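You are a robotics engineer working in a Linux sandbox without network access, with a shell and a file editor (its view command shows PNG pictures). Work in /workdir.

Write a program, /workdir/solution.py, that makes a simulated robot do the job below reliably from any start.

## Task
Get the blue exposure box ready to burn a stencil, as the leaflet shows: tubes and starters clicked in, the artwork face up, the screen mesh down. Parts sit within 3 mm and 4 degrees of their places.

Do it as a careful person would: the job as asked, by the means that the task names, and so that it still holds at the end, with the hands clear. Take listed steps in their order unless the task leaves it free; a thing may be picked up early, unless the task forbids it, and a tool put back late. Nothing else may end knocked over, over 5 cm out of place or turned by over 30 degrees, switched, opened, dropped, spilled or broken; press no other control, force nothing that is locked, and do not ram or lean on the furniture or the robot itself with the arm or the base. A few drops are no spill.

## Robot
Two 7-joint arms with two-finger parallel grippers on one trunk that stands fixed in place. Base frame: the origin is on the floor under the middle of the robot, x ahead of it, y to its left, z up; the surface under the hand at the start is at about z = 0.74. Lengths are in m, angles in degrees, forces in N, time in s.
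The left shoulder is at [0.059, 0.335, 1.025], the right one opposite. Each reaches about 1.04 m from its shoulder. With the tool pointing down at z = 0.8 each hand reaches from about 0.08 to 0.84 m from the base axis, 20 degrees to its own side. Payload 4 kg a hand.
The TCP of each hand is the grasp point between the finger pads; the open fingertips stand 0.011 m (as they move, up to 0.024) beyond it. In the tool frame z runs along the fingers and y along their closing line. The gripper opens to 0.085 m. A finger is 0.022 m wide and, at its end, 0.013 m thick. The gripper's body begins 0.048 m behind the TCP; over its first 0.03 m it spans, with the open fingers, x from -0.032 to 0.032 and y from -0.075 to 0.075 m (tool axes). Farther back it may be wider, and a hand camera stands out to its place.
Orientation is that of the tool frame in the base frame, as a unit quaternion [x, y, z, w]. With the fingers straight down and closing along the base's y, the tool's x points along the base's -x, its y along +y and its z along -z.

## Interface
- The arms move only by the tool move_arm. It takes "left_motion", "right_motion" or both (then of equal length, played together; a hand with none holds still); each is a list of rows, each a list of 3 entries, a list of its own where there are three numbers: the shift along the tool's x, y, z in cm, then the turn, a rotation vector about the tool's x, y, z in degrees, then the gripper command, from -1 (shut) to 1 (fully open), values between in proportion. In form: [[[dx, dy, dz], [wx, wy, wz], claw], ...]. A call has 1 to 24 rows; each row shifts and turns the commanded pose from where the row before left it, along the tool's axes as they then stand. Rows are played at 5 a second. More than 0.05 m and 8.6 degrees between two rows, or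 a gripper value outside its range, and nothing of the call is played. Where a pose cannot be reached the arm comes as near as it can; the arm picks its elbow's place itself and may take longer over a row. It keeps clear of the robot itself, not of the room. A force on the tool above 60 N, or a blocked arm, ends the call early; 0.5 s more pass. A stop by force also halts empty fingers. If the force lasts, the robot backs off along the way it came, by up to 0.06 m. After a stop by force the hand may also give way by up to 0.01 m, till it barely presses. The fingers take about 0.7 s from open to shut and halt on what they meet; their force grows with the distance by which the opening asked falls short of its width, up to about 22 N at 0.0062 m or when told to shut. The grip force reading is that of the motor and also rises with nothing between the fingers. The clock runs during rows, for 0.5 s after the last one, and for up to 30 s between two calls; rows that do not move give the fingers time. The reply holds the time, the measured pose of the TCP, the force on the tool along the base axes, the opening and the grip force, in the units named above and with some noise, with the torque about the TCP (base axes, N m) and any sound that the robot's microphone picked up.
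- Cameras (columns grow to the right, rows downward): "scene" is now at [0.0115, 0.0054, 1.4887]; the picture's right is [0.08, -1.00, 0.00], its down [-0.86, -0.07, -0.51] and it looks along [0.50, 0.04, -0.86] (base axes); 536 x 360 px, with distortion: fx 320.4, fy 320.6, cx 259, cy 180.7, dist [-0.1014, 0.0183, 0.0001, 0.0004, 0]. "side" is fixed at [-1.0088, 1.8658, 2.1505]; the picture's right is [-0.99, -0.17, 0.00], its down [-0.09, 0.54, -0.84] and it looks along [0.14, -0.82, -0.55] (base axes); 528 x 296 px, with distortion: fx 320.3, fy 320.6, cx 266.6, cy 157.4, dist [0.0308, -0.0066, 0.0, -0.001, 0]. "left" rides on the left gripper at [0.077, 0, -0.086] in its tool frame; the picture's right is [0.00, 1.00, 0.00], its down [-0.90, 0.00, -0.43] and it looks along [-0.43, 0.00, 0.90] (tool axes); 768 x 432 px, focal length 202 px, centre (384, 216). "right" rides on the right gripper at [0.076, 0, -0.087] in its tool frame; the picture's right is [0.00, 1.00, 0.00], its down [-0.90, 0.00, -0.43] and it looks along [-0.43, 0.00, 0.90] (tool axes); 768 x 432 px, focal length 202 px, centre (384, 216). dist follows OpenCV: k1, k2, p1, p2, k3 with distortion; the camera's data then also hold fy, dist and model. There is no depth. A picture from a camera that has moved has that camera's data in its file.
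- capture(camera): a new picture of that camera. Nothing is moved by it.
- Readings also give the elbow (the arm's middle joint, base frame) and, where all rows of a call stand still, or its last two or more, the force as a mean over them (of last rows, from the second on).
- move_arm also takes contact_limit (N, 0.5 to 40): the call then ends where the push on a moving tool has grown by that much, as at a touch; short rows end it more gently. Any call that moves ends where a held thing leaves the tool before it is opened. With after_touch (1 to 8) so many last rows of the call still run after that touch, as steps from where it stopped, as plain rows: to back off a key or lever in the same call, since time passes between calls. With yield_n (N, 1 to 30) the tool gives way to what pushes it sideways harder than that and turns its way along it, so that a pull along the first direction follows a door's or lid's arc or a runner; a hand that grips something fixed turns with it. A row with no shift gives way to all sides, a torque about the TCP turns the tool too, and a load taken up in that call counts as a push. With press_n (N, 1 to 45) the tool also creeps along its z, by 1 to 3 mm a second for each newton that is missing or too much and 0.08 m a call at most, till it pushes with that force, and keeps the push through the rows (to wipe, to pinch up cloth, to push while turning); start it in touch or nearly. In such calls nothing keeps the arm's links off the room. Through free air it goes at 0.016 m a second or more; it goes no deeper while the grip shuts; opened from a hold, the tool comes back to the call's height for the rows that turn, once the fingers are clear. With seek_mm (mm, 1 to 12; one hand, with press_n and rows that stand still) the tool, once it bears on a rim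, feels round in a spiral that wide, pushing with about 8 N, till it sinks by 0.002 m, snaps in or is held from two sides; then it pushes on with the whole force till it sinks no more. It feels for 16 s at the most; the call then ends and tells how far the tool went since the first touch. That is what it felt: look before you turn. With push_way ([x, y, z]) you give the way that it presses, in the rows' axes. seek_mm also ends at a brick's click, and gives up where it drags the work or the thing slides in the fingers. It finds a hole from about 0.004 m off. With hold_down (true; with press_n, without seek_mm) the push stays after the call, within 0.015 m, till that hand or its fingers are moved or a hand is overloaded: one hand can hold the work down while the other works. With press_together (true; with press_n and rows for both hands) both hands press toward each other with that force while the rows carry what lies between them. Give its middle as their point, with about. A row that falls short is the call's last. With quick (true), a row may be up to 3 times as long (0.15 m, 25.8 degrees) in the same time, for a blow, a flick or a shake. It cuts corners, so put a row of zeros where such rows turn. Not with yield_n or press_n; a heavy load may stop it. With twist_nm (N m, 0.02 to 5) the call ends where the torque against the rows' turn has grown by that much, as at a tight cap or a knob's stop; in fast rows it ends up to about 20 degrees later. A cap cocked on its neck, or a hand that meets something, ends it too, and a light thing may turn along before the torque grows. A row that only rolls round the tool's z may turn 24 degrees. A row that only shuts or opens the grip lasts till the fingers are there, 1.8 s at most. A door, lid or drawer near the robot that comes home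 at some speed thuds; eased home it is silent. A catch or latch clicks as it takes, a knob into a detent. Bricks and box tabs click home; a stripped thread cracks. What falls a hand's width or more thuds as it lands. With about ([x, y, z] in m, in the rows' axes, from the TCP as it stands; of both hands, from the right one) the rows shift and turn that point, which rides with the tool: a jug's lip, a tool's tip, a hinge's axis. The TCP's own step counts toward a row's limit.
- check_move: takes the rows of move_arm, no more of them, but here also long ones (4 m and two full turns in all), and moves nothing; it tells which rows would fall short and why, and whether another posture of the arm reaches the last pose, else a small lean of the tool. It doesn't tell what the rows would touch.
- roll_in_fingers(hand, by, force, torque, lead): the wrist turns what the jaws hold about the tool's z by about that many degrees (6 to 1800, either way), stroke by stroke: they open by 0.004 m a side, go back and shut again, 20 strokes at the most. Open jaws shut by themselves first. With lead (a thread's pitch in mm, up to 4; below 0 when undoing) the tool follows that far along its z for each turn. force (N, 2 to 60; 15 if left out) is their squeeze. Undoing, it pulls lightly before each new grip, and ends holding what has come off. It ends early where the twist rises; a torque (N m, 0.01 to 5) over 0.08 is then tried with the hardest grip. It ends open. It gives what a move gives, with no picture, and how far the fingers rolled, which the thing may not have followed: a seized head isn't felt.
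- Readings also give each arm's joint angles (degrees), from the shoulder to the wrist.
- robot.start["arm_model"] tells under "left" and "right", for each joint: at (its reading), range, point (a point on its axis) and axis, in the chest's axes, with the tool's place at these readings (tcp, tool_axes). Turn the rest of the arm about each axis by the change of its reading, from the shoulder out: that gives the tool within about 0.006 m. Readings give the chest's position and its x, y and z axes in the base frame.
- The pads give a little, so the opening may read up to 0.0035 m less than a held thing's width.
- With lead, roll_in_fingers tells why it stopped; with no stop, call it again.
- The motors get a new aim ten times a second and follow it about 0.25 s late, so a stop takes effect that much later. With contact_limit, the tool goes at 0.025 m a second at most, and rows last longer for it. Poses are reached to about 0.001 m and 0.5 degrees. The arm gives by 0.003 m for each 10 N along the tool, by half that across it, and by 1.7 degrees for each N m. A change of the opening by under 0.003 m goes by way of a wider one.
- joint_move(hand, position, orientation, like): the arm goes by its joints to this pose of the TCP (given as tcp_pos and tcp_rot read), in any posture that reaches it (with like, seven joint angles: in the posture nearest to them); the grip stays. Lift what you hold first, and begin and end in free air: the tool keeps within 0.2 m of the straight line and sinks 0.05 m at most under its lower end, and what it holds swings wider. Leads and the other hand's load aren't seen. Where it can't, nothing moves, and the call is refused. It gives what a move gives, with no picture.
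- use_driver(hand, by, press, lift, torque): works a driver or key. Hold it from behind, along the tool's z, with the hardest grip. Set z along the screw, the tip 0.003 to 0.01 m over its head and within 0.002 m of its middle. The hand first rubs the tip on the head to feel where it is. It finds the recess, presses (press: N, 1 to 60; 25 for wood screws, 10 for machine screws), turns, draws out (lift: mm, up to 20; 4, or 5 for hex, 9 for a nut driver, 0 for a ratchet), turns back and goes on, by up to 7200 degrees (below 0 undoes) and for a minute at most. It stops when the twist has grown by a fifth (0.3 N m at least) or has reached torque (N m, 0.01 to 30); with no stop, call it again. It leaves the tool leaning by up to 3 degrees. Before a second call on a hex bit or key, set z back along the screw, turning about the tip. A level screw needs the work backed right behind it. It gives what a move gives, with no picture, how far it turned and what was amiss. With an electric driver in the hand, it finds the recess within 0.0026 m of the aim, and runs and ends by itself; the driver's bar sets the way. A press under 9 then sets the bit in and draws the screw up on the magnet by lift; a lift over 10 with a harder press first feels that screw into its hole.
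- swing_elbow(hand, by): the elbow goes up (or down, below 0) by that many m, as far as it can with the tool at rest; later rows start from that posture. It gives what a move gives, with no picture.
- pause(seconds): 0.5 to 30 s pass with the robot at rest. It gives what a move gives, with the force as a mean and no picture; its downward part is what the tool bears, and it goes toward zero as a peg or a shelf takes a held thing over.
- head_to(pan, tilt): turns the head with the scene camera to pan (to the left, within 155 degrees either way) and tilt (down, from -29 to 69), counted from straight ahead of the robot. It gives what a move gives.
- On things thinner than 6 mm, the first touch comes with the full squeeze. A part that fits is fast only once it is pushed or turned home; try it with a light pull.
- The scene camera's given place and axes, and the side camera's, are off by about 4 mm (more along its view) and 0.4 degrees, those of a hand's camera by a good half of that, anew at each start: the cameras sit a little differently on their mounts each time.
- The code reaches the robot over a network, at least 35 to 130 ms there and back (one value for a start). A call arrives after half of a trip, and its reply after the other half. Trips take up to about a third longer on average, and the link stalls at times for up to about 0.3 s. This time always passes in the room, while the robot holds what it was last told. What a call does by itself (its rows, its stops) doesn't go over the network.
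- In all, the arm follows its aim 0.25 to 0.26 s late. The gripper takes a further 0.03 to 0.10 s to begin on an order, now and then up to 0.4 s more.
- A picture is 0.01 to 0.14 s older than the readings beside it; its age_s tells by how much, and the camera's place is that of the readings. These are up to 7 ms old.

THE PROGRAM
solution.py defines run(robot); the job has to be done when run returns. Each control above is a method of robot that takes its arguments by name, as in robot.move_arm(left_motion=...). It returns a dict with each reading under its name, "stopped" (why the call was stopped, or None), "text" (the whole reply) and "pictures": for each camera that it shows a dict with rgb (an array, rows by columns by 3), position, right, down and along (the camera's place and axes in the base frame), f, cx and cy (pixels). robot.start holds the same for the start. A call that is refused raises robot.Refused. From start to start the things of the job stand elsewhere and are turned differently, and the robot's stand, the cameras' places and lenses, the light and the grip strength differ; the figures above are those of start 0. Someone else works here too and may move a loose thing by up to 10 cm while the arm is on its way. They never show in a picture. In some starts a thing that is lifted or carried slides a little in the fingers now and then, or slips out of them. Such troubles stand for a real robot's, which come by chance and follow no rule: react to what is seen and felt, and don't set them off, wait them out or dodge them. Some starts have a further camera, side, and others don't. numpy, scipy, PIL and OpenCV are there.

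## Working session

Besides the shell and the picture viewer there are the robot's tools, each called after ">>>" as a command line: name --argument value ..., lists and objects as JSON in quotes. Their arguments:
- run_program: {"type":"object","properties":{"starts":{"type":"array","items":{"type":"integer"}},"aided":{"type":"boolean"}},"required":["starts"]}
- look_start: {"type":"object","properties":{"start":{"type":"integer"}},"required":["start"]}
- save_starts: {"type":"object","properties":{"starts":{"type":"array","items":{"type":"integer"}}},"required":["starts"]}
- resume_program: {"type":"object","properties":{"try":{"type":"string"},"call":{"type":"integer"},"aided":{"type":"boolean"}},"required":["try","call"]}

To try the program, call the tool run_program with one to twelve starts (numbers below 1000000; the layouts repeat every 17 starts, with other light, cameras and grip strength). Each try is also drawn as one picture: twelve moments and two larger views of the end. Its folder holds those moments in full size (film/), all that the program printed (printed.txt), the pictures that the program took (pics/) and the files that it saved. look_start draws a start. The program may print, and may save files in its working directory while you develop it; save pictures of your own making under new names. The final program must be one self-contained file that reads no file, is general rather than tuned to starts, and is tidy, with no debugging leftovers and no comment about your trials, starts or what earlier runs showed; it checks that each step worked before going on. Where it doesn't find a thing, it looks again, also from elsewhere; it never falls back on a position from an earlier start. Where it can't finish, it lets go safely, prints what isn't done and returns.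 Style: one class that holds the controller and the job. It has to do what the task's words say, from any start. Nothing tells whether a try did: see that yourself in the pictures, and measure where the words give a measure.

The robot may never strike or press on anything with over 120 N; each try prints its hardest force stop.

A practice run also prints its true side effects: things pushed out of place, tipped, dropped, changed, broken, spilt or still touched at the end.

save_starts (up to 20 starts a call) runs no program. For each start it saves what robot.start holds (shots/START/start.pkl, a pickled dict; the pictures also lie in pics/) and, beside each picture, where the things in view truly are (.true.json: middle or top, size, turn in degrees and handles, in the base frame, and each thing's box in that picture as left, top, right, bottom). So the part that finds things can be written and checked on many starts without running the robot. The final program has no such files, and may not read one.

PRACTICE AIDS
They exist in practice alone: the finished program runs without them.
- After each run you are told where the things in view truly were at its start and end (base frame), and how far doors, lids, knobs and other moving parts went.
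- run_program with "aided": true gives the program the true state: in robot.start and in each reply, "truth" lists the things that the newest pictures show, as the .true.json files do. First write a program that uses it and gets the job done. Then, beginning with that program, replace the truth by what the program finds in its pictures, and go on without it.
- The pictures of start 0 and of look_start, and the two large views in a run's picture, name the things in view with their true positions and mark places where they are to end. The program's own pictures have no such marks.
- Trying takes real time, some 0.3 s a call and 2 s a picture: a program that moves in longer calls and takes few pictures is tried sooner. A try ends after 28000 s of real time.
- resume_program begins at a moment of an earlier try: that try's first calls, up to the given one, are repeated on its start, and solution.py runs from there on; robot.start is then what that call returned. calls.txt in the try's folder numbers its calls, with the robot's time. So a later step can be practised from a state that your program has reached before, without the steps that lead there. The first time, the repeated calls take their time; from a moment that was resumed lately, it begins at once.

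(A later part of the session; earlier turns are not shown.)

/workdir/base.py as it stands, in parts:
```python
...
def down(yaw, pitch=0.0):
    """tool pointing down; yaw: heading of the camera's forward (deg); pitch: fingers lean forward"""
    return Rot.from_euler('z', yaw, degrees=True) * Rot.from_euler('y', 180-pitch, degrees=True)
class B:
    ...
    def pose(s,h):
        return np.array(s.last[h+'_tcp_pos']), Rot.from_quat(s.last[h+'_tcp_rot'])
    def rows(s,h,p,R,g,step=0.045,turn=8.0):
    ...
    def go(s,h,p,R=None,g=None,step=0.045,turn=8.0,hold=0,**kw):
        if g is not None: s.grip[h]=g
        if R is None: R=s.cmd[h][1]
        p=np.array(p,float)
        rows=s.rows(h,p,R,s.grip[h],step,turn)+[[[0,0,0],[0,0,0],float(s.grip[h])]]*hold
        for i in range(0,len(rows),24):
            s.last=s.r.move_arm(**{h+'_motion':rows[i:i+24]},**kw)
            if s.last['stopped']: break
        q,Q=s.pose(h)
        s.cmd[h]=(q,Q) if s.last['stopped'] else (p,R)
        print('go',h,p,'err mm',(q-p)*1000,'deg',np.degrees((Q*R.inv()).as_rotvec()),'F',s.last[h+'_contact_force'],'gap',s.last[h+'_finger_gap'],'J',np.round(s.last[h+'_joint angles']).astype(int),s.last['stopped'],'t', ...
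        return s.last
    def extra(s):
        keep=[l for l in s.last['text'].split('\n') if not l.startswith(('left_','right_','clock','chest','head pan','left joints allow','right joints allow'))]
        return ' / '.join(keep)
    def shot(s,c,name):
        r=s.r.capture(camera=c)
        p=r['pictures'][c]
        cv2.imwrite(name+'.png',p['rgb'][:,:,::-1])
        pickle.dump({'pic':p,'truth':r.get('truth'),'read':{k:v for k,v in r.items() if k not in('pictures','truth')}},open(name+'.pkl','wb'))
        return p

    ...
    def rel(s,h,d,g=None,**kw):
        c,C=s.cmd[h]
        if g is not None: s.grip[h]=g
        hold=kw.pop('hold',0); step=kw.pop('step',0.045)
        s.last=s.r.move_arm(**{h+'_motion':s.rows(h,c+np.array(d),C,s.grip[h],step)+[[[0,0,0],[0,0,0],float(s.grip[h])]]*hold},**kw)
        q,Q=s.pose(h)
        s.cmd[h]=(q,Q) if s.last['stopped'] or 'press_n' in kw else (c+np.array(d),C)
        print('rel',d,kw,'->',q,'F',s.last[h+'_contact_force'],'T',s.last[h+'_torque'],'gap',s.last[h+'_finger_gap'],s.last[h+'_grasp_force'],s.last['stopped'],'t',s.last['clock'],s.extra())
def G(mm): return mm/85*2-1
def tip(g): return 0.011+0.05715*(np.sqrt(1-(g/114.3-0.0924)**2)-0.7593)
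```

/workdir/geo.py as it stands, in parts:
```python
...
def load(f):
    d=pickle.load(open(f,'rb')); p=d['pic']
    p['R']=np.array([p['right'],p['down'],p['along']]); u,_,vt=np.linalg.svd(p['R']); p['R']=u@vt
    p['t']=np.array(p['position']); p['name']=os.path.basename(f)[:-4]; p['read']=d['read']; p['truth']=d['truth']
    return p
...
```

>>> run_program --starts '[0]' --aided true

```text
start 0: the program ran to its end; ended at 106 s after 90 calls; force stops 0; side effects: none; picture: runs/005_start0/film.png
truly, at the start (base frame, m): exposure box middle [0.469, 0.058, 0.771], turned 92.0 degrees; window deck middle [0.65, 0.48, 0.773], turned -120.0 degrees; artwork plate middle [0.462, 0.41, 0.761], turned -90.0 degrees; coated screen middle [0.656, -0.209, 0.768], turned -91.0 degrees; pressure pad middle [0.698, 0.045, 0.767], turned 90.0 degrees; ring weight middle [0.411, 0.533, 0.758], turned 10.0 degrees; ring weight middle [0.693, 0.186, 0.75], turned 7.0 degrees; lamp tube middle [0.406, -0.166, 0.76], turned -91.0 degrees; lamp tube middle [0.56, -0.345, 0.755], turned 97.0 degrees; lamp starter middle [0.467, -0.432, 0.758], turned 155.0 degrees; lamp starter middle [0.472, -0.369, 0.758], turned 23.0 degrees; lamp board middle [0.559, -0.208, 0.75], turned -91.0 degrees; deck board middle [0.562, 0.41, 0.749], turned -90.0 degrees; leaflet middle [0.877, 0.099, 0.873], turned -83.0 degrees
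truly, at the end (base frame, m): exposure box middle [0.469, 0.058, 0.771], turned 91.0 degrees; window deck middle [0.65, 0.48, 0.773], turned -120.0 degrees; artwork plate middle [0.462, 0.41, 0.761], turned -90.0 degrees; coated screen middle [0.655, -0.209, 0.768], turned -91.0 degrees; pressure pad middle [0.698, 0.045, 0.767], turned 90.0 degrees; ring weight middle [0.411, 0.533, 0.758], turned 10.0 degrees; ring weight middle [0.693, 0.186, 0.75], turned 7.0 degrees; lamp tube middle [0.423, 0.056, 0.774], turned -89.0 degrees; lamp tube middle [0.559, -0.345, 0.755], turned 97.0 degrees; lamp starter middle [0.467, -0.432, 0.758], turned 155.0 degrees; lamp starter middle [0.472, -0.369, 0.758], turned 23.0 degrees; lamp board middle [0.558, -0.208, 0.75], turned -91.0 degrees; deck board middle [0.562, 0.41, 0.749], turned -90.0 degrees; leaflet middle [0.877, 0.099, 0.873], turned -83.0 degrees
err mm [ 2.6838 -1.8798 -0.5913] deg [-0.0021  0.1621 -0.0613] F [0.1, 0.0, 0.0] gap 0.0162 J [ 34  42 -21  84  17  57  32] None t 80.8 
go right [0.4225 0.0566 0.8107] err mm [ 1.4838 -1.2798 -0.6913] deg [-0.0821  0.08   -0.0613] F [0.4, 0.0, 0.9] gap 0.0162 J [ 35  46 -20  86  18  51  30] None t 82.1 
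  fine [[-1.5, 1.3, 0.7], [-0.4, -0.3, -0.4], [0.6, -0.5, -0.5], [-0.4, 0.6, 0.3]] [-0.2 -0.1  0.6]
rel [0, 0, -0.03] {'contact_limit': 3} -> [0.4224 0.0573 0.7967] F [-0.6, 0.0, 1.0] T [-0.01, 0.06, 0.0] gap 0.0162 21.9 stopped in row 10 (right hand): the force on the tool changed by as much as was asked; the commanded pose now lies on the row's line, as far along as the tool got t 88.9 stopped in row 10 (right hand): the force on the tool changed by as much as was asked; the commanded pose now lies on the row's line, as far along as the tool got
rel [0, 0, 0] {} -> [0.4223 0.0561 0.7966] F [0.5, -0.2, 0.5] T [0.01, 0.01, 0.0] gap 0.0162 22.1 None t 90.3 
rel [0, 0, -0.001] {} -> [0.4224 0.0561 0.7965] F [-0.2, -0.4, 2.4] T [0.03, 0.1, 0.01] gap 0.0162 21.4 None t 91.6 
rel [0, 0, -0.001] {} -> [0.4224 0.0562 0.7963] F [-2.0, -0.6, 6.0] T [0.01, 0.14, 0.02] gap 0.0162 22.0 None t 92.8 
rel [0, 0, -0.001] {} -> [0.4224 0.0562 0.7963] F [-1.6, -2.9, 6.9] T [0.03, 0.2, 0.06] gap 0.0162 22.1 None t 94.0 
rel [0, 0, -0.001] {} -> [0.4224 0.0562 0.7963] F [-0.5, -3.3, 7.8] T [0.04, 0.25, 0.03] gap 0.0162 21.9 None t 95.3 
rel [0, 0, -0.001] {} -> [0.4224 0.0563 0.7962] F [-1.3, -1.7, 9.0] T [0.01, 0.33, -0.03] gap 0.0162 21.3 None t 96.5 
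rel [0, 0, -0.001] {} -> [0.4224 0.0563 0.7961] F [-2.3, -2.4, 12.5] T [0.02, 0.42, 0.02] gap 0.0162 21.8 None t 97.7 
rel [0, 0, -0.001] {} -> [0.4226 0.0564 0.7961] F [-2.5, -2.4, 13.9] T [0.05, 0.46, 0.05] gap 0.0162 21.9 None t 99.0 
rel [0, 0, -0.001] {} -> [0.4226 0.0564 0.7961] F [-2.0, -3.4, 16.0] T [0.02, 0.52, 0.05] gap 0.0162 22.1 None t 100.2 
rel [0, 0, 0.008] {} -> [0.4226 0.0564 0.7965] F [-0.2, -0.7, 4.0] T [0.0, 0.17, -0.01] gap 0.0162 21.8 None t 101.6 
rel [0, 0, 0.002] {} -> [0.4223 0.0562 0.7974] F [-0.3, 0.5, 0.6] T [-0.02, -0.01, 0.02] gap 0.0162 21.6 None t 102.9 
rel [0, 0, -0.002] {} -> [0.4226 0.0566 0.7966] F [0.3, 0.0, 1.5] T [-0.03, 0.09, 0.02] gap 0.0162 22.0 None t 104.1 
rel [0, 0, 0] {} -> [0.4223 0.0562 0.7957] F [0.2, 1.2, -0.2] T [0.0, 0.0, -0.01] gap 0.0258 0.1 None t 105.2 
rel [0, 0, 0.06] {} -> [0.4247 0.0583 0.855 ] F [0.7, -0.7, 0.8] T [-0.03, 0.0, -0.01] gap 0.0258 0.1 None t 106.2
```

```bash
cd /workdir; sed 's/stopped in row.*got t/STOP t/; s/stopped in row.*got//; s/T \[[^]]*\]//' runs/005_start0/printed.txt | cut -c1-170 | sed -n '4,5p;15,52p'; python3 -c "
import cv2,numpy as np
d='runs/005_start0/'
c=[cv2.imread(d+n+'.png')[::-1,::-1][60:,104:664] for n in ['tube_above','tube_grip','tube_held','tube_near','tube_in','tube_after']]
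cv2.imwrite('v/a.png',np.vstack([np.hstack(c[i*3:i*3+3]) for i in range(2)]))
"
```

```text
go right [ 0.46 -0.28  0.8 ] err mm [0.2 0.8 2.5] deg [0.     0.1621 0.1621] F [0.2, 0.5, -0.1] gap 0.0853 J [ -8  36 -21 113  21  36  63] None t 7.3 
go right [0.46 0.04 0.95] err mm [-1.8  0.2 -0.5] deg [-0.2431 -0.081  -0.    ] F [1.0, 0.5, -0.6] gap 0.0853 J [ 30  38 -24  73  16  72  36] None t 9.6 
go right [ 0.46 -0.28  0.9 ] err mm [-1.9  1.4  1.7] deg [ 0.081  -0.081   0.1621] F [-0.7, 0.5, -0.8] gap 0.0001 J [-11  25 -24 107  13  51  71] None t 26.2 
go right [ 0.46  -0.28   0.785] err mm [-2.5  3.2 -1.2] deg [-0.081   0.081   0.1621] F [-0.4, -0.6, -0.5] gap 0.0001 J [ -5  37 -18 114  21  32  63] None t 27.5 
rel [0, 0, 0] {} -> [ 0.4578 -0.2773  0.7846] F [-0.8, -0.5, -0.3]  gap 0.0001 16.7 None t 28.7 
rel [0, 0, -0.03] {'contact_limit': 2} -> [ 0.4595 -0.2803  0.7719] F [-0.2, 0.3, 0.6]  gap 0.0001 12.1 STOP t 31.3 
rel [0, 0, 0] {} -> [ 0.4605 -0.2801  0.7719] F [-0.4, 0.6, 0.1]  gap 0.0001 17.3 None t 32.7 
rel [0, 0, 0.012] {} -> [ 0.4619 -0.2799  0.7835] F [0.2, 0.0, 0.2]  gap 0.0001 17.4 None t 33.5 
rel [0, 0, 0] {} -> [ 0.4619 -0.2799  0.7834] F [0.4, -0.3, 0.3]  gap 0.0208 0.0 None t 35.2 
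rel [0, 0, -0.03] {'contact_limit': 2} -> [ 0.4603 -0.2801  0.772 ] F [0.2, -0.5, 0.5]  gap 0.0208 0.1 STOP t 37.5 
rel [0, 0, 0] {} -> [ 0.4604 -0.2801  0.772 ] F [-0.8, 0.4, 0.5]  gap 0.0208 0.1 None t 38.9 
rel [0, 0, 0.012] {} -> [ 0.4595 -0.2804  0.7845] F [-0.3, -0.1, -0.1]  gap 0.0208 0.1 None t 39.7 
rel [0, 0, 0] {} -> [ 0.4595 -0.2804  0.7843] F [0.6, 0.7, -1.0]  gap 0.0422 0.1 None t 41.1 
rel [0, 0, -0.03] {'contact_limit': 2} -> [ 0.4597 -0.2802  0.77  ] F [-0.6, -1.0, 1.5]  gap 0.0422 0.0 STOP t 43.6 
rel [0, 0, 0] {} -> [ 0.4597 -0.2802  0.77  ] F [0.7, -0.3, -0.2]  gap 0.0422 0.4 None t 45.0 
rel [0, 0, 0.012] {} -> [ 0.4596 -0.2802  0.782 ] F [-0.4, 0.3, -0.3]  gap 0.0422 0.1 None t 45.8 
rel [0, 0, 0] {} -> [ 0.4595 -0.2803  0.7819] F [0.1, -0.3, -0.1]  gap 0.0561 0.1 None t 47.3 
rel [0, 0, -0.03] {'contact_limit': 2} -> [ 0.4601 -0.2798  0.7677] F [0.3, -0.1, 0.3]  gap 0.0561 0.3 STOP t 49.8 
rel [0, 0, 0] {} -> [ 0.4602 -0.2797  0.7677] F [0.4, -0.6, -0.5]  gap 0.0561 0.0 None t 51.2 
rel [0, 0, 0.012] {} -> [ 0.4596 -0.2793  0.7795] F [0.0, 0.8, 0.3]  gap 0.0561 0.1 None t 52.0 
rel [0, 0, 0] {} -> [ 0.4591 -0.2797  0.779 ] F [-0.6, 0.7, -0.1]  gap 0.0698 0.0 None t 53.5 
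rel [0, 0, -0.03] {'contact_limit': 2} -> [ 0.4591 -0.2804  0.7642] F [-0.9, -0.3, 0.1]  gap 0.0698 0.0 STOP t 56.2 
rel [0, 0, 0] {} -> [ 0.4591 -0.2803  0.7642] F [-0.4, 0.4, 0.5]  gap 0.0698 0.3 None t 57.6 
rel [0, 0, 0.012] {} -> [ 0.4598 -0.2799  0.7773] F [0.1, -0.1, 0.4]  gap 0.0698 0.1 None t 58.5 
rel [0, 0, 0] {} -> [ 0.4599 -0.28    0.7773] F [0.7, -0.4, -0.6]  gap 0.0849 0.0 None t 59.9 
rel [0, 0, -0.03] {'contact_limit': 2} -> [ 0.4594 -0.279   0.7588] F [-0.5, -0.1, 0.2]  gap 0.0851 0.4 STOP t 62.8 
rel [0, 0, 0] {} -> [ 0.4595 -0.279   0.7588] F [-0.4, 0.1, 0.0]  gap 0.0851 0.7 None t 64.2 
rel [0, 0, 0.012] {} -> [ 0.4599 -0.2788  0.7707] F [0.4, 0.1, 0.9]  gap 0.0848 0.0 None t 65.1 
go right [ 0.4062 -0.166   0.85  ] err mm [2.3 3.  1.8] deg [ 0.     -0.      0.0275] F [-0.2, -0.5, 0.4] gap 0.0395 J [ 10  28 -22 114  15  41  49] None t 66.7 
go right [ 0.4062 -0.166   0.7987] err mm [0.4    0.5    0.8087] deg [0.0014 0.1621 0.0275] F [-0.2, -0.3, -1.6] gap 0.0395 J [ 12  34 -18 117  19  32  46] None t 67.7 
  fine [[-0.4, -0.5, -0.8], [-0.7, 0.4, -0.5], [0.4, 0.5, -0.4], [0.3, 0.5, 1.2]] [-0.6 -0.2  0.5]
rel [0, 0, -0.02] {} -> [ 0.4075 -0.1664  0.7783] F [-1.3, 0.2, -0.3]  gap 0.0395 0.2 None t 72.2 
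  fine [[-1.3, 0.4, 0.4], [0.0, -0.5, 0.4], [-0.3, 1.5, 0.3], [0.0, -1.7, -0.5]] [ 1.2  0.2 -0.2]
rel [0, 0, 0] {} -> [ 0.4058 -0.1661  0.7791] F [2.0, -0.9, -1.1]  gap 0.0162 21.9 None t 76.9 
rel [0, 0, 0.08] {} -> [ 0.4042 -0.1653  0.8595] F [0.0, -0.3, -0.1]  gap 0.0162 22.1 None t 78.2 
go right [0.4225 0.0566 0.8607] err mm [ 2.6838 -1.8798 -0.5913] deg [-0.0021  0.1621 -0.0613] F [0.1, 0.0, 0.0] gap 0.0162 J [ 34  42 -21  84  17  57  32] None t 80.8 
go right [0.4225 0.0566 0.8107] err mm [ 1.4838 -1.2798 -0.6913] deg [-0.0821  0.08   -0.0613] F [0.4, 0.0, 0.9] gap 0.0162 J [ 35  46 -20  86  18  51  30] None t 82.1 
  fine [[-1.5, 1.3, 0.7], [-0.4, -0.3, -0.4], [0.6, -0.5, -0.5], [-0.4, 0.6, 0.3]] [-0.2 -0.1  0.6]
rel [0, 0, -0.03] {'contact_limit': 3} -> [0.4224 0.0573 0.7967] F [-0.6, 0.0, 1.0]  gap 0.0162 21.9 STOP t 88.9 
rel [0, 0, 0] {} -> [0.4223 0.0561 0.7966] F [0.5, -0.2, 0.5]  gap 0.0162 22.1 None t 90.3 
```

View /workdir/v/a.png

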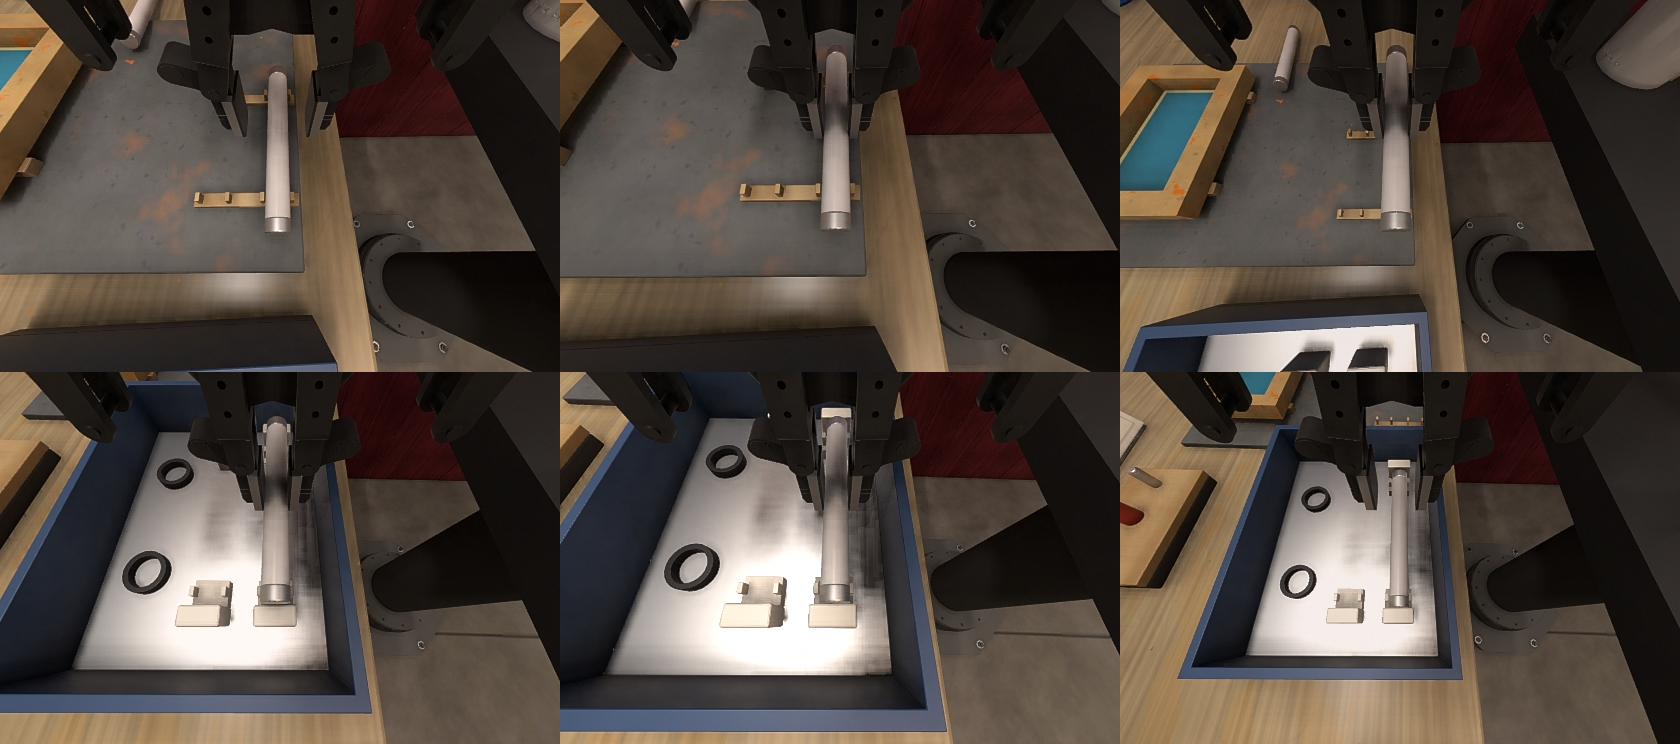

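```bash
cd /workdir
cat > body.py <<'EOF'
def run(robot):
    b=B(robot)
    h='right'
    R=down(-90)
    b.go(h,[0.46,-0.1,0.9],R)
    def mv(tag,rows,**kw):
        c,C=b.cmd[h]
        b.last=robot.move_arm(right_motion=[[list(map(float,C.inv().apply(d)/10)),[0,0,0],1.0] for d in rows],**kw)
        c=c+np.sum(rows,0)/1000; b.cmd[h]=(c,C)
        return ((b.pose(h)[0]-c)*1000).round(1).tolist()
    print('still',[mv('',[[0,0,0]]) for i in range(5)])
    print('still8',[mv('',[[0,0,0]]*8) for i in range(3)])
    for s in (0.1,0.3,1,3):
        print('x',s,[mv('',[[s,0,0]]) for i in range(6)])
        print('-x',s,[mv('',[[-s,0,0]]) for i in range(6)])
    for s in (0.3,):
        print('y',s,[mv('',[[0,s,0]]) for i in range(6)])
        print('-y',s,[mv('',[[0,-s,0]]) for i in range(6)])
    print('updown1',[mv('',[[0,0,10*(-1)**i]]) for i in range(10)])
    print('updown10',[mv('',[[0,0,1*(-1)**i]]*10) for i in range(10)])
    print('vee10',[mv('',[[0,0,2]]*3+[[0,0,-1]]*6) for i in range(8)])
    print('down',[mv('',[[0,0,-1]]) for i in range(10)])
    print('down slow',[mv('',[[0,0,-.2]]*5) for i in range(8)])
    print('contact',[mv('',[[0,0,5*(-1)**i]],contact_limit=5) for i in range(8)])
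    print(b.last['clock'])
EOF
cat base.py body.py > solution.py
```

```text
(no output)
```

>>> run_program --starts '[0]'

```text
start 0: the program ran to its end; ended at 147 s after 123 calls; force stops 0; side effects: none; picture: runs/006_start0/film.png
truly, at the start (base frame, m): exposure box middle [0.469, 0.058, 0.771], turned 92.0 degrees; window deck middle [0.65, 0.48, 0.773], turned -120.0 degrees; artwork plate middle [0.462, 0.41, 0.761], turned -90.0 degrees; coated screen middle [0.656, -0.209, 0.768], turned -91.0 degrees; pressure pad middle [0.698, 0.045, 0.767], turned 90.0 degrees; ring weight middle [0.411, 0.533, 0.758], turned 10.0 degrees; ring weight middle [0.693, 0.186, 0.75], turned 7.0 degrees; lamp tube middle [0.406, -0.166, 0.76], turned -91.0 degrees; lamp tube middle [0.56, -0.345, 0.755], turned 97.0 degrees; lamp starter middle [0.467, -0.432, 0.758], turned 155.0 degrees; lamp starter middle [0.472, -0.369, 0.758], turned 23.0 degrees; lamp board middle [0.559, -0.208, 0.75], turned -91.0 degrees; deck board middle [0.562, 0.41, 0.749], turned -90.0 degrees; leaflet middle [0.877, 0.099, 0.873], turned -83.0 degrees
truly, at the end (base frame, m): exposure box middle [0.469, 0.058, 0.771], turned 92.0 degrees; window deck middle [0.65, 0.48, 0.773], turned -120.0 degrees; artwork plate middle [0.462, 0.41, 0.761], turned -90.0 degrees; coated screen middle [0.656, -0.209, 0.768], turned -91.0 degrees; pressure pad middle [0.698, 0.045, 0.767], turned 90.0 degrees; ring weight middle [0.411, 0.533, 0.758], turned 10.0 degrees; ring weight middle [0.693, 0.186, 0.75], turned 7.0 degrees; lamp tube middle [0.406, -0.166, 0.76], turned -91.0 degrees; lamp tube middle [0.56, -0.345, 0.755], turned 97.0 degrees; lamp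 starter middle [0.467, -0.432, 0.758], turned 155.0 degrees; lamp starter middle [0.472, -0.369, 0.758], turned 23.0 degrees; lamp board middle [0.559, -0.208, 0.75], turned -91.0 degrees; deck board middle [0.562, 0.41, 0.749], turned -90.0 degrees; leaflet middle [0.877, 0.099, 0.873], turned -83.0 degrees
 0.9 ] err mm [-0.7  0.1 -0.6] deg [-0.081   0.2431 -0.3242] F [0.3, 0.3, 0.1] gap 0.0853 J [ 13  32 -25  96  15  56  46] None t 3.0 
still [[-0.8, -0.1, -0.5], [-0.8, -0.1, -0.5], [-0.8, -0.1, -0.5], [-0.8, -0.1, -0.5], [-0.8, -0.1, -0.5]]
still8 [[-0.8, -0.1, -0.5], [-0.8, -0.1, -0.5], [-0.8, -0.1, -0.5]]
x 0.1 [[-0.9, -0.1, -0.5], [-1.0, 0.9, 0.5], [-0.9, 0.1, 0.3], [-0.2, -0.1, 0.6], [-0.4, -0.1, 0.6], [-0.4, -0.1, 0.6]]
-x 0.1 [[-0.3, 0.0, -0.6], [-0.3, 0.0, -0.5], [-0.1, 0.0, -0.5], [-1.0, -0.1, 0.8], [0.3, -0.1, -0.4], [0.4, -0.1, -0.1]]
x 0.3 [[0.1, -0.1, 0.8], [-0.2, -0.1, 0.7], [-0.5, -0.1, 0.7], [0.2, 0.0, 0.7], [-0.2, 0.0, 0.8], [0.5, 0.0, 0.7]]
-x 0.3 [[0.8, 0.0, 0.8], [0.2, 0.1, 1.0], [0.5, 0.1, 0.9], [-0.1, -1.0, 1.0], [0.1, -1.0, 0.9], [-0.7, 0.1, 0.7]]
x 1 [[-0.5, 0.0, 0.2], [-0.8, 0.2, 1.0], [-0.1, -0.2, 1.0], [-0.4, -1.1, 0.7], [0.4, -0.7, 1.0], [0.3, -0.6, 0.8]]
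-x 1 [[-0.2, 0.3, 0.6], [-0.1, -0.1, 0.6], [0.1, 0.0, 0.7], [-0.1, -0.1, 1.2], [0.1, -0.2, 1.1], [0.1, -0.3, 1.0]]
x 3 [[-0.6, 0.1, 0.5], [0.7, -0.4, 0.1], [1.2, -0.3, 0.8], [0.9, -1.0, 0.4], [0.7, -0.2, 0.5], [-0.2, -0.2, 0.8]]
-x 3 [[0.4, -0.1, 1.5], [0.1, -0.6, 1.2], [-0.6, 0.7, 1.6], [0.6, 0.6, 1.3], [0.1, 1.1, 1.4], [-0.1, 0.7, 1.4]]
y 0.3 [[-0.1, 0.3, 1.3], [-0.1, 0.0, 1.3], [-0.1, 0.6, 1.2], [0.6, 0.5, 0.9], [0.7, 0.2, 0.9], [0.7, 0.0, 1.0]]
-y 0.3 [[-0.3, 0.1, 0.2], [0.6, 0.3, 1.8], [0.5, 0.5, 0.3], [-0.1, -0.2, 0.5], [-0.5, -0.9, 0.6], [-0.4, -0.5, 0.8]]
updown1 [[0.3, 0.3, -0.4], [0.7, -0.4, -0.5], [0.4, -0.9, 0.3], [0.6, -1.7, 0.6], [0.8, -0.5, 0.4], [1.2, -0.1, 0.4], [0.2, 0.6, 0.4], [-0.4, -0.1, 0.2], [-0.5, 1.1, 1.6], [-1.6, 0.0, 0.8]]
updown10 [[0.1, -0.2, 1.8], [0.1, -0.3, 0.3], [-0.2, 0.2, 0.0], [-0.5, 0.1, 0.0], [-0.8, -0.1, 0.3], [0.4, 1.1, 0.7], [0.0, -0.1, 1.4], [0.2, 0.2, 1.0], [-0.4, 0.1, 0.9], [0.7, -0.1, 0.4]]
vee10 [[0.4, 0.2, 0.3], [0.4, 0.1, 0.8], [-0.4, -0.6, 1.3], [-0.7, 0.4, 1.2], [0.2, -0.1, 0.2], [-0.6, 0.7, 0.1], [-0.6, 0.3, -0.3], [-1.0, 0.2, 1.3]]
down [[-0.5, 0.1, 0.6], [-1.3, -0.4, 0.8], [0.6, 0.1, 0.5], [0.7, -0.1, 0.1], [0.7, -0.1, 1.3], [0.5, -0.1, 0.1], [0.5, -0.1, 1.1], [0.7, 0.1, 1.5], [0.3, -1.0, 0.3], [0.3, 0.1, 0.2]]
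down slow [[-0.8, -0.1, 0.3], [-0.1, 0.4, 0.5], [-0.1, 0.5, 1.5], [-0.4, 0.2, 1.5], [0.6, 0.4, 1.2], [-0.5, -0.5, 1.3], [-0.3, 0.4, 0.4], [-0.2, 0.4, 1.5]]
contact [[-0.3, -0.7, 1.7], [-0.6, -0.4, 1.3], [-1.1, -0.7, 1.1], [0.1, -0.4, 1.6], [-0.3, -0.8, 2.2], [0.0, -0.4, 1.2], [-0.6, -0.6, 1.3], [-1.1, -0.3, 0.5]]
147.0
```

```bash
cd /workdir
cat >> base.py <<'EOF'
def short(s): return (s or '')[:60]
class C(B):
    def fine(s,h,p,R,n=8,tol=0.00045):
        p=np.array(p,float); o=[]
        for i in range(n):
            q,Q=s.pose(h); e=p-q
            if np.linalg.norm(e[:2])<tol and abs(e[2])<0.001: break
            c,C=s.cmd[h]; k=1 if i==0 else 0.6
            Rn=R*Q.inv()*C if i==0 else C
            s.last=s.r.move_arm(**{h+'_motion':s.rows(h,c+e*k,Rn,s.grip[h])})
            s.cmd[h]=(c+e*k,Rn)
        print('  fine',i,((p-s.pose(h)[0])*1000).round(1))
    def rel(s,h,d,g=None,**kw):
        c,C=s.cmd[h]
        if g is not None: s.grip[h]=g
        hold=kw.pop('hold',0); step=kw.pop('step',0.045)
        s.last=s.r.move_arm(**{h+'_motion':s.rows(h,c+np.array(d),C,s.grip[h],step)+[[[0,0,0],[0,0,0],float(s.grip[h])]]*hold},**kw)
        q,Q=s.pose(h)
        s.cmd[h]=(q,C) if s.last['stopped'] or 'press_n' in kw else (c+np.array(d),C)
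        print('rel',d,kw,'->',q,'F',s.last[h+'_contact_force'],'T',s.last[h+'_torque'],'gap',s.last[h+'_finger_gap'],s.last[h+'_grasp_force'],s.extra().replace('the force on the tool changed by as much as was asked; the commanded pose now lies on the row\'s line, as far along as the tool got','touch'))
    def to(s,h,p,R,g=None,up=0.0):
        p=np.array(p,float)+[0,0,up]
        p0,R0=s.cmd[h]
        import io,contextlib
        with contextlib.redirect_stdout(io.StringIO()): s.go(h,p,R,g)
        if s.last['stopped'] or s.extra(): print('!!',p,s.last['stopped'],s.extra())
    def pick(s,h,p,R,gap,name,lift=0.08):
        s.to(h,p,R,G(gap),0.07); s.to(h,p,R,None,0.004); s.fine(h,p,R); s.rel(h,[0,0,0],-1); s.rel(h,[0,0,lift],hold=3); s.shot(h,name+'_held')
EOF
cat > body.py <<'EOF'
def run(robot):
    b=C(robot)
    b.go('left',[0.45,0.4,1.05])
    h='right'
    Rb=Rot.from_euler('z',91.52,degrees=True); c=np.array([0.4685,0.0578,0.74])
    def tube(src,yaw,row,lean,name,tilt=0):
        d=tip(16)-0.006
        b.pick(h,np.array(src)+[0,0,d],down(yaw),36,name)
        R=Rot.from_rotvec(Rb.apply([np.radians(lean),0,0]))*down(91.52-180)
        p=c+Rb.apply([0,row,0.033])-R.apply([0,0,d])
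        b.to(h,p,R,up=0.08); b.to(h,p,R,up=0.014); b.fine(h,p+[0,0,0.014],R); b.shot(h,name+'_near')
        print('seat',p)
        b.rel(h,[0,0,-0.02],contact_limit=3,step=0.002)
        for i in range(8):
            b.rel(h,[0,0,-0.001],hold=2)
            if 'click' in b.extra() or b.last[h+'_contact_force'][2]>20: break
        b.rel(h,[0,0,0],press_n=20,hold=6,push_way=list(R.inv().apply([0,0,-1])))
        for i in range(4): b.rel(h,[0,0,0.0008],hold=2)
        b.rel(h,[0,0,-0.002],hold=2)
        b.rel(h,[0,0,0],G(26))
        b.rel(h,[0,0,0.08]); b.shot(h,name+'_after')
    tube([0.4062,-0.166,0.760],-91,0.046,15,'t1')
    # starter
    def starter(src,x,name):
        d=tip(21)-0.016+0.036
        b.pick(h,np.array(src)+[0,0,d],down(-178.5),40,name)
        R=down(-178.5)
        p=c+Rb.apply([x,-0.0464,0.015+d])
        b.to(h,p,R,up=0.08); b.to(h,p,R,up=0.012); b.fine(h,p+[0,0,0.011],R); b.shot(h,name+'_near')
        print('seat',p)
        b.rel(h,[0,0,-0.02],contact_limit=3,step=0.002)
        b.rel(h,[0,0,0],press_n=20,hold=2,seek_mm=3)
        for i in range(4): b.rel(h,[0,0,0.0008],hold=2)
        b.rel(h,[0,0,-0.002],hold=2)
        b.rel(h,[0,0,0],G(31))
        b.rel(h,[0,0,0.08]); b.shot(h,name+'_after')
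    starter([0.472,-0.369,0.74],-0.0452,'s1')
    starter([0.467,-0.432,0.74],0.0452,'s2')
EOF
cat base.py body.py > solution.py
```

```text
(no output)
```

>>> run_program --starts '[0]' --aided true

```text
start 0: the program ran to its end; ended at 130 s after 102 calls; force stops 0; side effects: none; picture: runs/007_start0/film.png
truly, at the start (base frame, m): exposure box middle [0.469, 0.058, 0.771], turned 92.0 degrees; window deck middle [0.65, 0.48, 0.773], turned -120.0 degrees; artwork plate middle [0.462, 0.41, 0.761], turned -90.0 degrees; coated screen middle [0.656, -0.209, 0.768], turned -91.0 degrees; pressure pad middle [0.698, 0.045, 0.767], turned 90.0 degrees; ring weight middle [0.411, 0.533, 0.758], turned 10.0 degrees; ring weight middle [0.693, 0.186, 0.75], turned 7.0 degrees; lamp tube middle [0.406, -0.166, 0.76], turned -91.0 degrees; lamp tube middle [0.56, -0.345, 0.755], turned 97.0 degrees; lamp starter middle [0.467, -0.432, 0.758], turned 155.0 degrees; lamp starter middle [0.472, -0.369, 0.758], turned 23.0 degrees; lamp board middle [0.559, -0.208, 0.75], turned -91.0 degrees; deck board middle [0.562, 0.41, 0.749], turned -90.0 degrees; leaflet middle [0.877, 0.099, 0.873], turned -83.0 degrees
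truly, at the end (base frame, m): exposure box middle [0.468, 0.056, 0.771], turned 91.0 degrees; window deck middle [0.65, 0.48, 0.773], turned -120.0 degrees; artwork plate middle [0.462, 0.41, 0.761], turned -90.0 degrees; coated screen middle [0.656, -0.209, 0.768], turned -91.0 degrees; pressure pad middle [0.698, 0.045, 0.767], turned 90.0 degrees; ring weight middle [0.411, 0.533, 0.758], turned 10.0 degrees; ring weight middle [0.693, 0.186, 0.75], turned 7.0 degrees; lamp tube middle [0.422, 0.055, 0.774], turned -89.0 degrees; lamp tube middle [0.56, -0.345, 0.755], turned 97.0 degrees; lamp starter middle [0.513, 0.102, 0.774], turned 149.0 degrees; lamp starter middle [0.515, 0.013, 0.774], turned 25.0 degrees; deck board middle [0.562, 0.41, 0.749], turned -90.0 degrees; lamp board middle [0.559, -0.208, 0.75], turned -91.0 degrees; leaflet middle [0.877, 0.099, 0.873], turned -83.0 degrees
 the right tool went since the first touch: [-0.0005, 0.0001, -0.0008] / heard: snap / stopped in row 3 (right hand): it sank and bears again, or is held from two sides; the commanded pose is now the measured one
rel [0, 0, 0.0008] {} -> [0.5159 0.0138 0.799 ] F [-2.3, -0.4, -1.6] T [-0.02, 0.05, -0.02] gap 0.0211 22.2 
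rel [0, 0, 0.0008] {} -> [0.5158 0.0138 0.799 ] F [0.2, 1.1, -6.0] T [-0.05, 0.01, 0.04] gap 0.0211 21.9 
rel [0, 0, 0.0008] {} -> [0.5161 0.0141 0.8026] F [-1.1, 0.6, -0.8] T [0.0, 0.02, 0.01] gap 0.0211 21.7 heard: pop
rel [0, 0, 0.0008] {} -> [0.5161 0.014  0.8017] F [-1.0, 0.2, 0.2] T [-0.01, -0.04, -0.01] gap 0.0211 21.8 
rel [0, 0, -0.002] {} -> [0.516  0.0143 0.8007] F [-1.0, -1.6, -0.1] T [-0.07, 0.01, -0.02] gap 0.0211 21.4 
rel [0, 0, 0] {} -> [0.516  0.0144 0.8007] F [0.1, 0.1, 0.0] T [-0.01, 0.02, -0.01] gap 0.0307 0.0 
rel [0, 0, 0.08] {} -> [0.5159 0.0112 0.8833] F [-0.3, -0.6, -0.5] T [0.06, -0.03, -0.01] gap 0.0307 0.1 
  fine 7 [-0.5 -0.1 -0.7]
rel [0, 0, 0] {} -> [ 0.4677 -0.4319  0.7853] F [-0.1, 0.5, -0.1] T [0.04, 0.02, 0.03] gap 0.0209 22.0 
rel [0, 0, 0.08] {} -> [ 0.4685 -0.4301  0.8634] F [0.0, 0.3, -0.6] T [-0.01, 0.02, 0.04] gap 0.0209 22.2 
  fine 6 [ 0.3  0.3 -0.5]
seat [0.5137 0.1042 0.7995]
rel [0, 0, -0.02] {'contact_limit': 3} -> [0.5147 0.1039 0.8004] F [1.2, -1.7, -2.3] T [0.06, -0.01, 0.03] gap 0.0209 22.0 heard: snap / stopped in row 8 (right hand): touch
rel [0, 0, 0] {'press_n': 20, 'seek_mm': 3} -> [0.5133 0.103  0.8   ] F [0.2, -0.4, -0.3] T [0.02, -0.06, -0.03] gap 0.0209 21.5 the right tool went since the first touch: [-0.0012, -0.0012, -0.0006] / stopped in row 3 (right hand): it sank and bears again, or is held from two sides; the commanded pose is now the measured one
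rel [0, 0, 0.0008] {} -> [0.5133 0.103  0.8   ] F [0.3, 0.8, -3.2] T [0.06, 0.0, 0.03] gap 0.0209 21.5 
rel [0, 0, 0.0008] {} -> [0.5133 0.103  0.8   ] F [-0.1, 0.5, -5.6] T [0.04, -0.05, 0.01] gap 0.0209 21.7 
rel [0, 0, 0.0008] {} -> [0.5131 0.1024 0.8016] F [-0.7, -0.4, 0.0] T [0.02, 0.01, 0.02] gap 0.0209 21.4 heard: pop
rel [0, 0, 0.0008] {} -> [0.5134 0.1024 0.8024] F [-0.3, -1.1, -0.8] T [0.04, 0.01, 0.01] gap 0.0209 22.3 
rel [0, 0, -0.002] {} -> [0.5131 0.1024 0.8019] F [-0.3, -1.0, 0.5] T [0.03, -0.02, -0.04] gap 0.0209 22.0 
rel [0, 0, 0] {} -> [0.5132 0.1024 0.8019] F [-0.3, -0.2, 0.4] T [0.02, 0.01, -0.01] gap 0.031 0.1 
rel [0, 0, 0.08] {} -> [0.5122 0.1061 0.8816] F [0.1, 0.3, 0.0] T [0.0, 0.01, 0.03] gap 0.031 0.1
```

```bash
cd /workdir; cut -c1-330 runs/007_start0/printed.txt
```

```text
go left [0.45 0.4  1.05] err mm [ 0.9  2.7 -0.5] deg [-0.2292 -0.2292 -0.1146] F [-0.1, -1.1, -0.6] gap 0.0852 J [-53  22 -59  90  19  79 172] None t 1.6 
  fine 7 [ 0.4 -0.5  0.2]
rel [0, 0, 0] {} -> [ 0.4061 -0.1656  0.7787] F [0.3, -0.7, -0.1] T [0.02, 0.01, 0.0] gap 0.0157 21.4 
rel [0, 0, 0.08] {} -> [ 0.4061 -0.1682  0.8557] F [-0.1, -0.3, 0.4] T [0.0, 0.03, 0.0] gap 0.0157 21.8 
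  fine 7 [-0.7  0.4 -0.6]
seat [0.4274 0.0567 0.7911]
rel [0, 0, -0.02] {'contact_limit': 3} -> [0.4279 0.0572 0.7919] F [-0.5, 1.3, -0.8] T [0.06, 0.0, 0.03] gap 0.0157 21.7 heard: snap / stopped in row 9 (right hand): touch
rel [0, 0, -0.001] {} -> [0.4279 0.0572 0.7919] F [0.3, 0.9, 0.2] T [0.01, 0.01, 0.02] gap 0.0157 21.3 
rel [0, 0, -0.001] {} -> [0.4279 0.0572 0.7918] F [-0.1, 0.8, 3.7] T [-0.02, 0.01, 0.0] gap 0.0157 21.7 
rel [0, 0, -0.001] {} -> [0.4279 0.0572 0.7918] F [-0.9, 1.4, 2.7] T [0.01, 0.06, 0.01] gap 0.0157 21.6 
rel [0, 0, -0.001] {} -> [0.4279 0.0572 0.7918] F [-1.8, 0.6, 4.7] T [-0.01, 0.05, 0.01] gap 0.0157 22.1 
rel [0, 0, -0.001] {} -> [0.4279 0.0572 0.7918] F [-1.5, -0.6, 8.5] T [-0.07, 0.05, -0.01] gap 0.0157 22.2 
rel [0, 0, -0.001] {} -> [0.4279 0.0572 0.7918] F [-2.4, 0.0, 9.8] T [0.0, 0.07, -0.02] gap 0.0157 22.2 
rel [0, 0, -0.001] {} -> [0.4279 0.0572 0.7918] F [-2.1, -1.3, 12.0] T [-0.03, 0.06, 0.0] gap 0.0157 21.2 
rel [0, 0, -0.001] {} -> [0.4279 0.0572 0.7918] F [-0.9, -1.3, 12.0] T [-0.07, 0.06, 0.02] gap 0.0157 21.8 
rel [0, 0, 0] {'press_n': 20, 'push_way': [np.float64(5.551115123125783e-17), np.float64(0.25881904510252085), np.float64(0.9659258262890684)]} -> [0.4279 0.0572 0.7918] F [-2.1, -3.3, 19.9] T [-0.12, 0.12, 0.04] gap 0.0157 21.6 
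rel [0, 0, 0.0008] {} -> [0.4279 0.0572 0.7918] F [-1.4, -2.3, 18.1] T [-0.1, 0.11, 0.04] gap 0.0157 21.8 
rel [0, 0, 0.0008] {} -> [0.4279 0.0572 0.7917] F [-1.5, -2.8, 17.2] T [-0.12, 0.09, 0.0] gap 0.0157 21.8 
rel [0, 0, 0.0008] {} -> [0.4279 0.0572 0.7917] F [-3.0, -2.7, 15.7] T [-0.09, 0.1, 0.0] gap 0.0157 22.1 
rel [0, 0, 0.0008] {} -> [0.4279 0.0572 0.7917] F [-1.6, 0.1, 14.2] T [-0.08, 0.06, 0.0] gap 0.0157 21.9 
rel [0, 0, -0.002] {} -> [0.4279 0.0572 0.7917] F [-2.0, -1.3, 17.8] T [-0.08, 0.09, 0.03] gap 0.0157 21.6 
rel [0, 0, 0] {} -> [0.4278 0.0571 0.7916] F [0.7, -0.4, -0.6] T [0.02, -0.01, 0.0] gap 0.0265 0.0 
rel [0, 0, 0.08] {} -> [0.4267 0.0555 0.8645] F [-0.4, -0.6, -0.5] T [0.03, 0.03, 0.0] gap 0.0265 0.1 
  fine 1 [0.2 0.1 0.4]
rel [0, 0, 0] {} -> [ 0.4719 -0.3692  0.7841] F [-0.2, -0.2, -0.2] T [-0.02, -0.02, -0.01] gap 0.0211 22.0 
rel [0, 0, 0.08] {} -> [ 0.4725 -0.3713  0.8651] F [0.2, 0.1, -0.7] T [0.03, 0.02, 0.03] gap 0.0211 21.6 
!! [0.5161 0.0138 0.8115] None heard: snap
  fine 7 [-0.  -0.6 -0.2]
seat [0.5161 0.0138 0.7995]
rel [0, 0, -0.02] {'contact_limit': 3} -> [0.5164 0.0142 0.8058] F [-0.5, -0.7, -0.6] T [0.01, 0.0, 0.0] gap 0.0211 21.9 stopped in row 5 (right hand): touch
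rel [0, 0, 0] {'press_n': 20, 'seek_mm': 3} -> [0.5158 0.0138 0.799 ] F [0.0, 0.7, 1.0] T [-0.02, 0.0, -0.01] gap 0.0211 22.1 the right tool went since the first touch: [-0.0005, 0.0001, -0.0008] / heard: snap / stopped in row 3 (right hand): it sank and bears again, or is held from two sides; the commanded pose is now the measu
rel [0, 0, 0.0008] {} -> [0.5159 0.0138 0.799 ] F [-2.3, -0.4, -1.6] T [-0.02, 0.05, -0.02] gap 0.0211 22.2 
rel [0, 0, 0.0008] {} -> [0.5158 0.0138 0.799 ] F [0.2, 1.1, -6.0] T [-0.05, 0.01, 0.04] gap 0.0211 21.9 
rel [0, 0, 0.0008] {} -> [0.5161 0.0141 0.8026] F [-1.1, 0.6, -0.8] T [0.0, 0.02, 0.01] gap 0.0211 21.7 heard: pop
rel [0, 0, 0.0008] {} -> [0.5161 0.014  0.8017] F [-1.0, 0.2, 0.2] T [-0.01, -0.04, -0.01] gap 0.0211 21.8 
rel [0, 0, -0.002] {} -> [0.516  0.0143 0.8007] F [-1.0, -1.6, -0.1] T [-0.07, 0.01, -0.02] gap 0.0211 21.4 
rel [0, 0, 0] {} -> [0.516  0.0144 0.8007] F [0.1, 0.1, 0.0] T [-0.01, 0.02, -0.01] gap 0.0307 0.0 
rel [0, 0, 0.08] {} -> [0.5159 0.0112 0.8833] F [-0.3, -0.6, -0.5] T [0.06, -0.03, -0.01] gap 0.0307 0.1 
  fine 7 [-0.5 -0.1 -0.7]
rel [0, 0, 0] {} -> [ 0.4677 -0.4319  0.7853] F [-0.1, 0.5, -0.1] T [0.04, 0.02, 0.03] gap 0.0209 22.0 
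rel [0, 0, 0.08] {} -> [ 0.4685 -0.4301  0.8634] F [0.0, 0.3, -0.6] T [-0.01, 0.02, 0.04] gap 0.0209 22.2 
  fine 6 [ 0.3  0.3 -0.5]
seat [0.5137 0.1042 0.7995]
rel [0, 0, -0.02] {'contact_limit': 3} -> [0.5147 0.1039 0.8004] F [1.2, -1.7, -2.3] T [0.06, -0.01, 0.03] gap 0.0209 22.0 heard: snap / stopped in row 8 (right hand): touch
rel [0, 0, 0] {'press_n': 20, 'seek_mm': 3} -> [0.5133 0.103  0.8   ] F [0.2, -0.4, -0.3] T [0.02, -0.06, -0.03] gap 0.0209 21.5 the right tool went since the first touch: [-0.0012, -0.0012, -0.0006] / stopped in row 3 (right hand): it sank and bears again, or is held from two sides; the commanded pose is now the measured one
rel [0, 0, 0.0008] {} -> [0.5133 0.103  0.8   ] F [0.3, 0.8, -3.2] T [0.06, 0.0, 0.03] gap 0.0209 21.5 
rel [0, 0, 0.0008] {} -> [0.5133 0.103  0.8   ] F [-0.1, 0.5, -5.6] T [0.04, -0.05, 0.01] gap 0.0209 21.7 
rel [0, 0, 0.0008] {} -> [0.5131 0.1024 0.8016] F [-0.7, -0.4, 0.0] T [0.02, 0.01, 0.02] gap 0.0209 21.4 heard: pop
rel [0, 0, 0.0008] {} -> [0.5134 0.1024 0.8024] F [-0.3, -1.1, -0.8] T [0.04, 0.01, 0.01] gap 0.0209 22.3 
rel [0, 0, -0.002] {} -> [0.5131 0.1024 0.8019] F [-0.3, -1.0, 0.5] T [0.03, -0.02, -0.04] gap 0.0209 22.0 
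rel [0, 0, 0] {} -> [0.5132 0.1024 0.8019] F [-0.3, -0.2, 0.4] T [0.02, 0.01, -0.01] gap 0.031 0.1 
rel [0, 0, 0.08] {} -> [0.5122 0.1061 0.8816] F [0.1, 0.3, 0.0] T [0.0, 0.01, 0.03] gap 0.031 0.1 
```

```bash
cd /workdir; python3 -c "
import cv2,numpy as np,pickle
d='runs/007_start0/'
N=['t1_near','t1_after','s1_held','s1_near','s1_after','s2_after']
c=[cv2.imread(d+n+'.png')[::-1,::-1][60:,104:664] for n in N]
for n in N:
    p=pickle.load(open(d+n+'.pkl','rb')); print(n,[l for l in p['read']['text'].split('\n') if 'heard' in l],[(t['name'][-6:],t['centre'],t.get('yaw'),t.get('tilt')) for t in p['truth'] if t['name'] in('exposure box','lamp tube','lamp starter')])
cv2.imwrite('v/a.png',np.vstack([np.hstack(c[i*3:i*3+3]) for i in range(2)]))
"; sed -n '38,52p' runs/007_start0/calls.txt
```

```text
t1_near [] [('re box', [0.469, 0.058, 0.771], 92.0, 0), ('p tube', [0.423, 0.056, 0.788], -89.0, 12), ('p tube', [0.56, -0.345, 0.755], 97.0, 10), ('tarter', [0.467, -0.432, 0.758], 155.0, 0), ('tarter', [0.472, -0.369, 0.758], 23.0, 0)]
t1_after [] [('re box', [0.469, 0.058, 0.771], 92.0, 0), ('p tube', [0.423, 0.056, 0.774], -89.0, 12), ('p tube', [0.56, -0.345, 0.755], 97.0, 10), ('tarter', [0.467, -0.432, 0.758], 155.0, 0), ('tarter', [0.472, -0.369, 0.758], 23.0, 0)]
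s1_held [] [('re box', [0.469, 0.058, 0.771], 92.0, 0), ('p tube', [0.423, 0.056, 0.774], -89.0, 12), ('p tube', [0.56, -0.345, 0.755], 97.0, 10), ('tarter', [0.467, -0.432, 0.758], 155.0, 0), ('tarter', [0.473, -0.371, 0.839], 23.0, 0)]
s1_near [] [('re box', [0.469, 0.058, 0.771], 92.0, 0), ('p tube', [0.423, 0.056, 0.774], -89.0, 12), ('p tube', [0.56, -0.345, 0.755], 97.0, 10), ('tarter', [0.467, -0.432, 0.758], 155.0, 0), ('tarter', [0.517, 0.014, 0.785], 23.0, 0)]
s1_after [] [('re box', [0.469, 0.058, 0.771], 92.0, 0), ('p tube', [0.423, 0.056, 0.774], -89.0, 12), ('p tube', [0.56, -0.345, 0.755], 97.0, 10), ('tarter', [0.467, -0.432, 0.758], 155.0, 0), ('tarter', [0.516, 0.014, 0.774], 25.0, 0)]
s2_after [] [('re box', [0.468, 0.056, 0.771], 91.0, 0), ('p tube', [0.422, 0.055, 0.774], -89.0, 12), ('p tube', [0.56, -0.345, 0.755], 97.0, 10), ('tarter', [0.513, 0.102, 0.774], 149.0, 0), ('tarter', [0.515, 0.013, 0.774], 25.0, 0)]
38 43.4 s move_arm
39 44.6 s move_arm
40 45.9 s move_arm
41 47.3 s move_arm
42 48.4 s move_arm
43 48.5 s capture
44 51.7 s move_arm
45 52.7 s move_arm
46 53.6 s move_arm
47 54.8 s move_arm
48 56.5 s move_arm
49 56.6 s capture
50 59.9 s move_arm
51 60.9 s move_arm
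52 62.5 s move_arm
```

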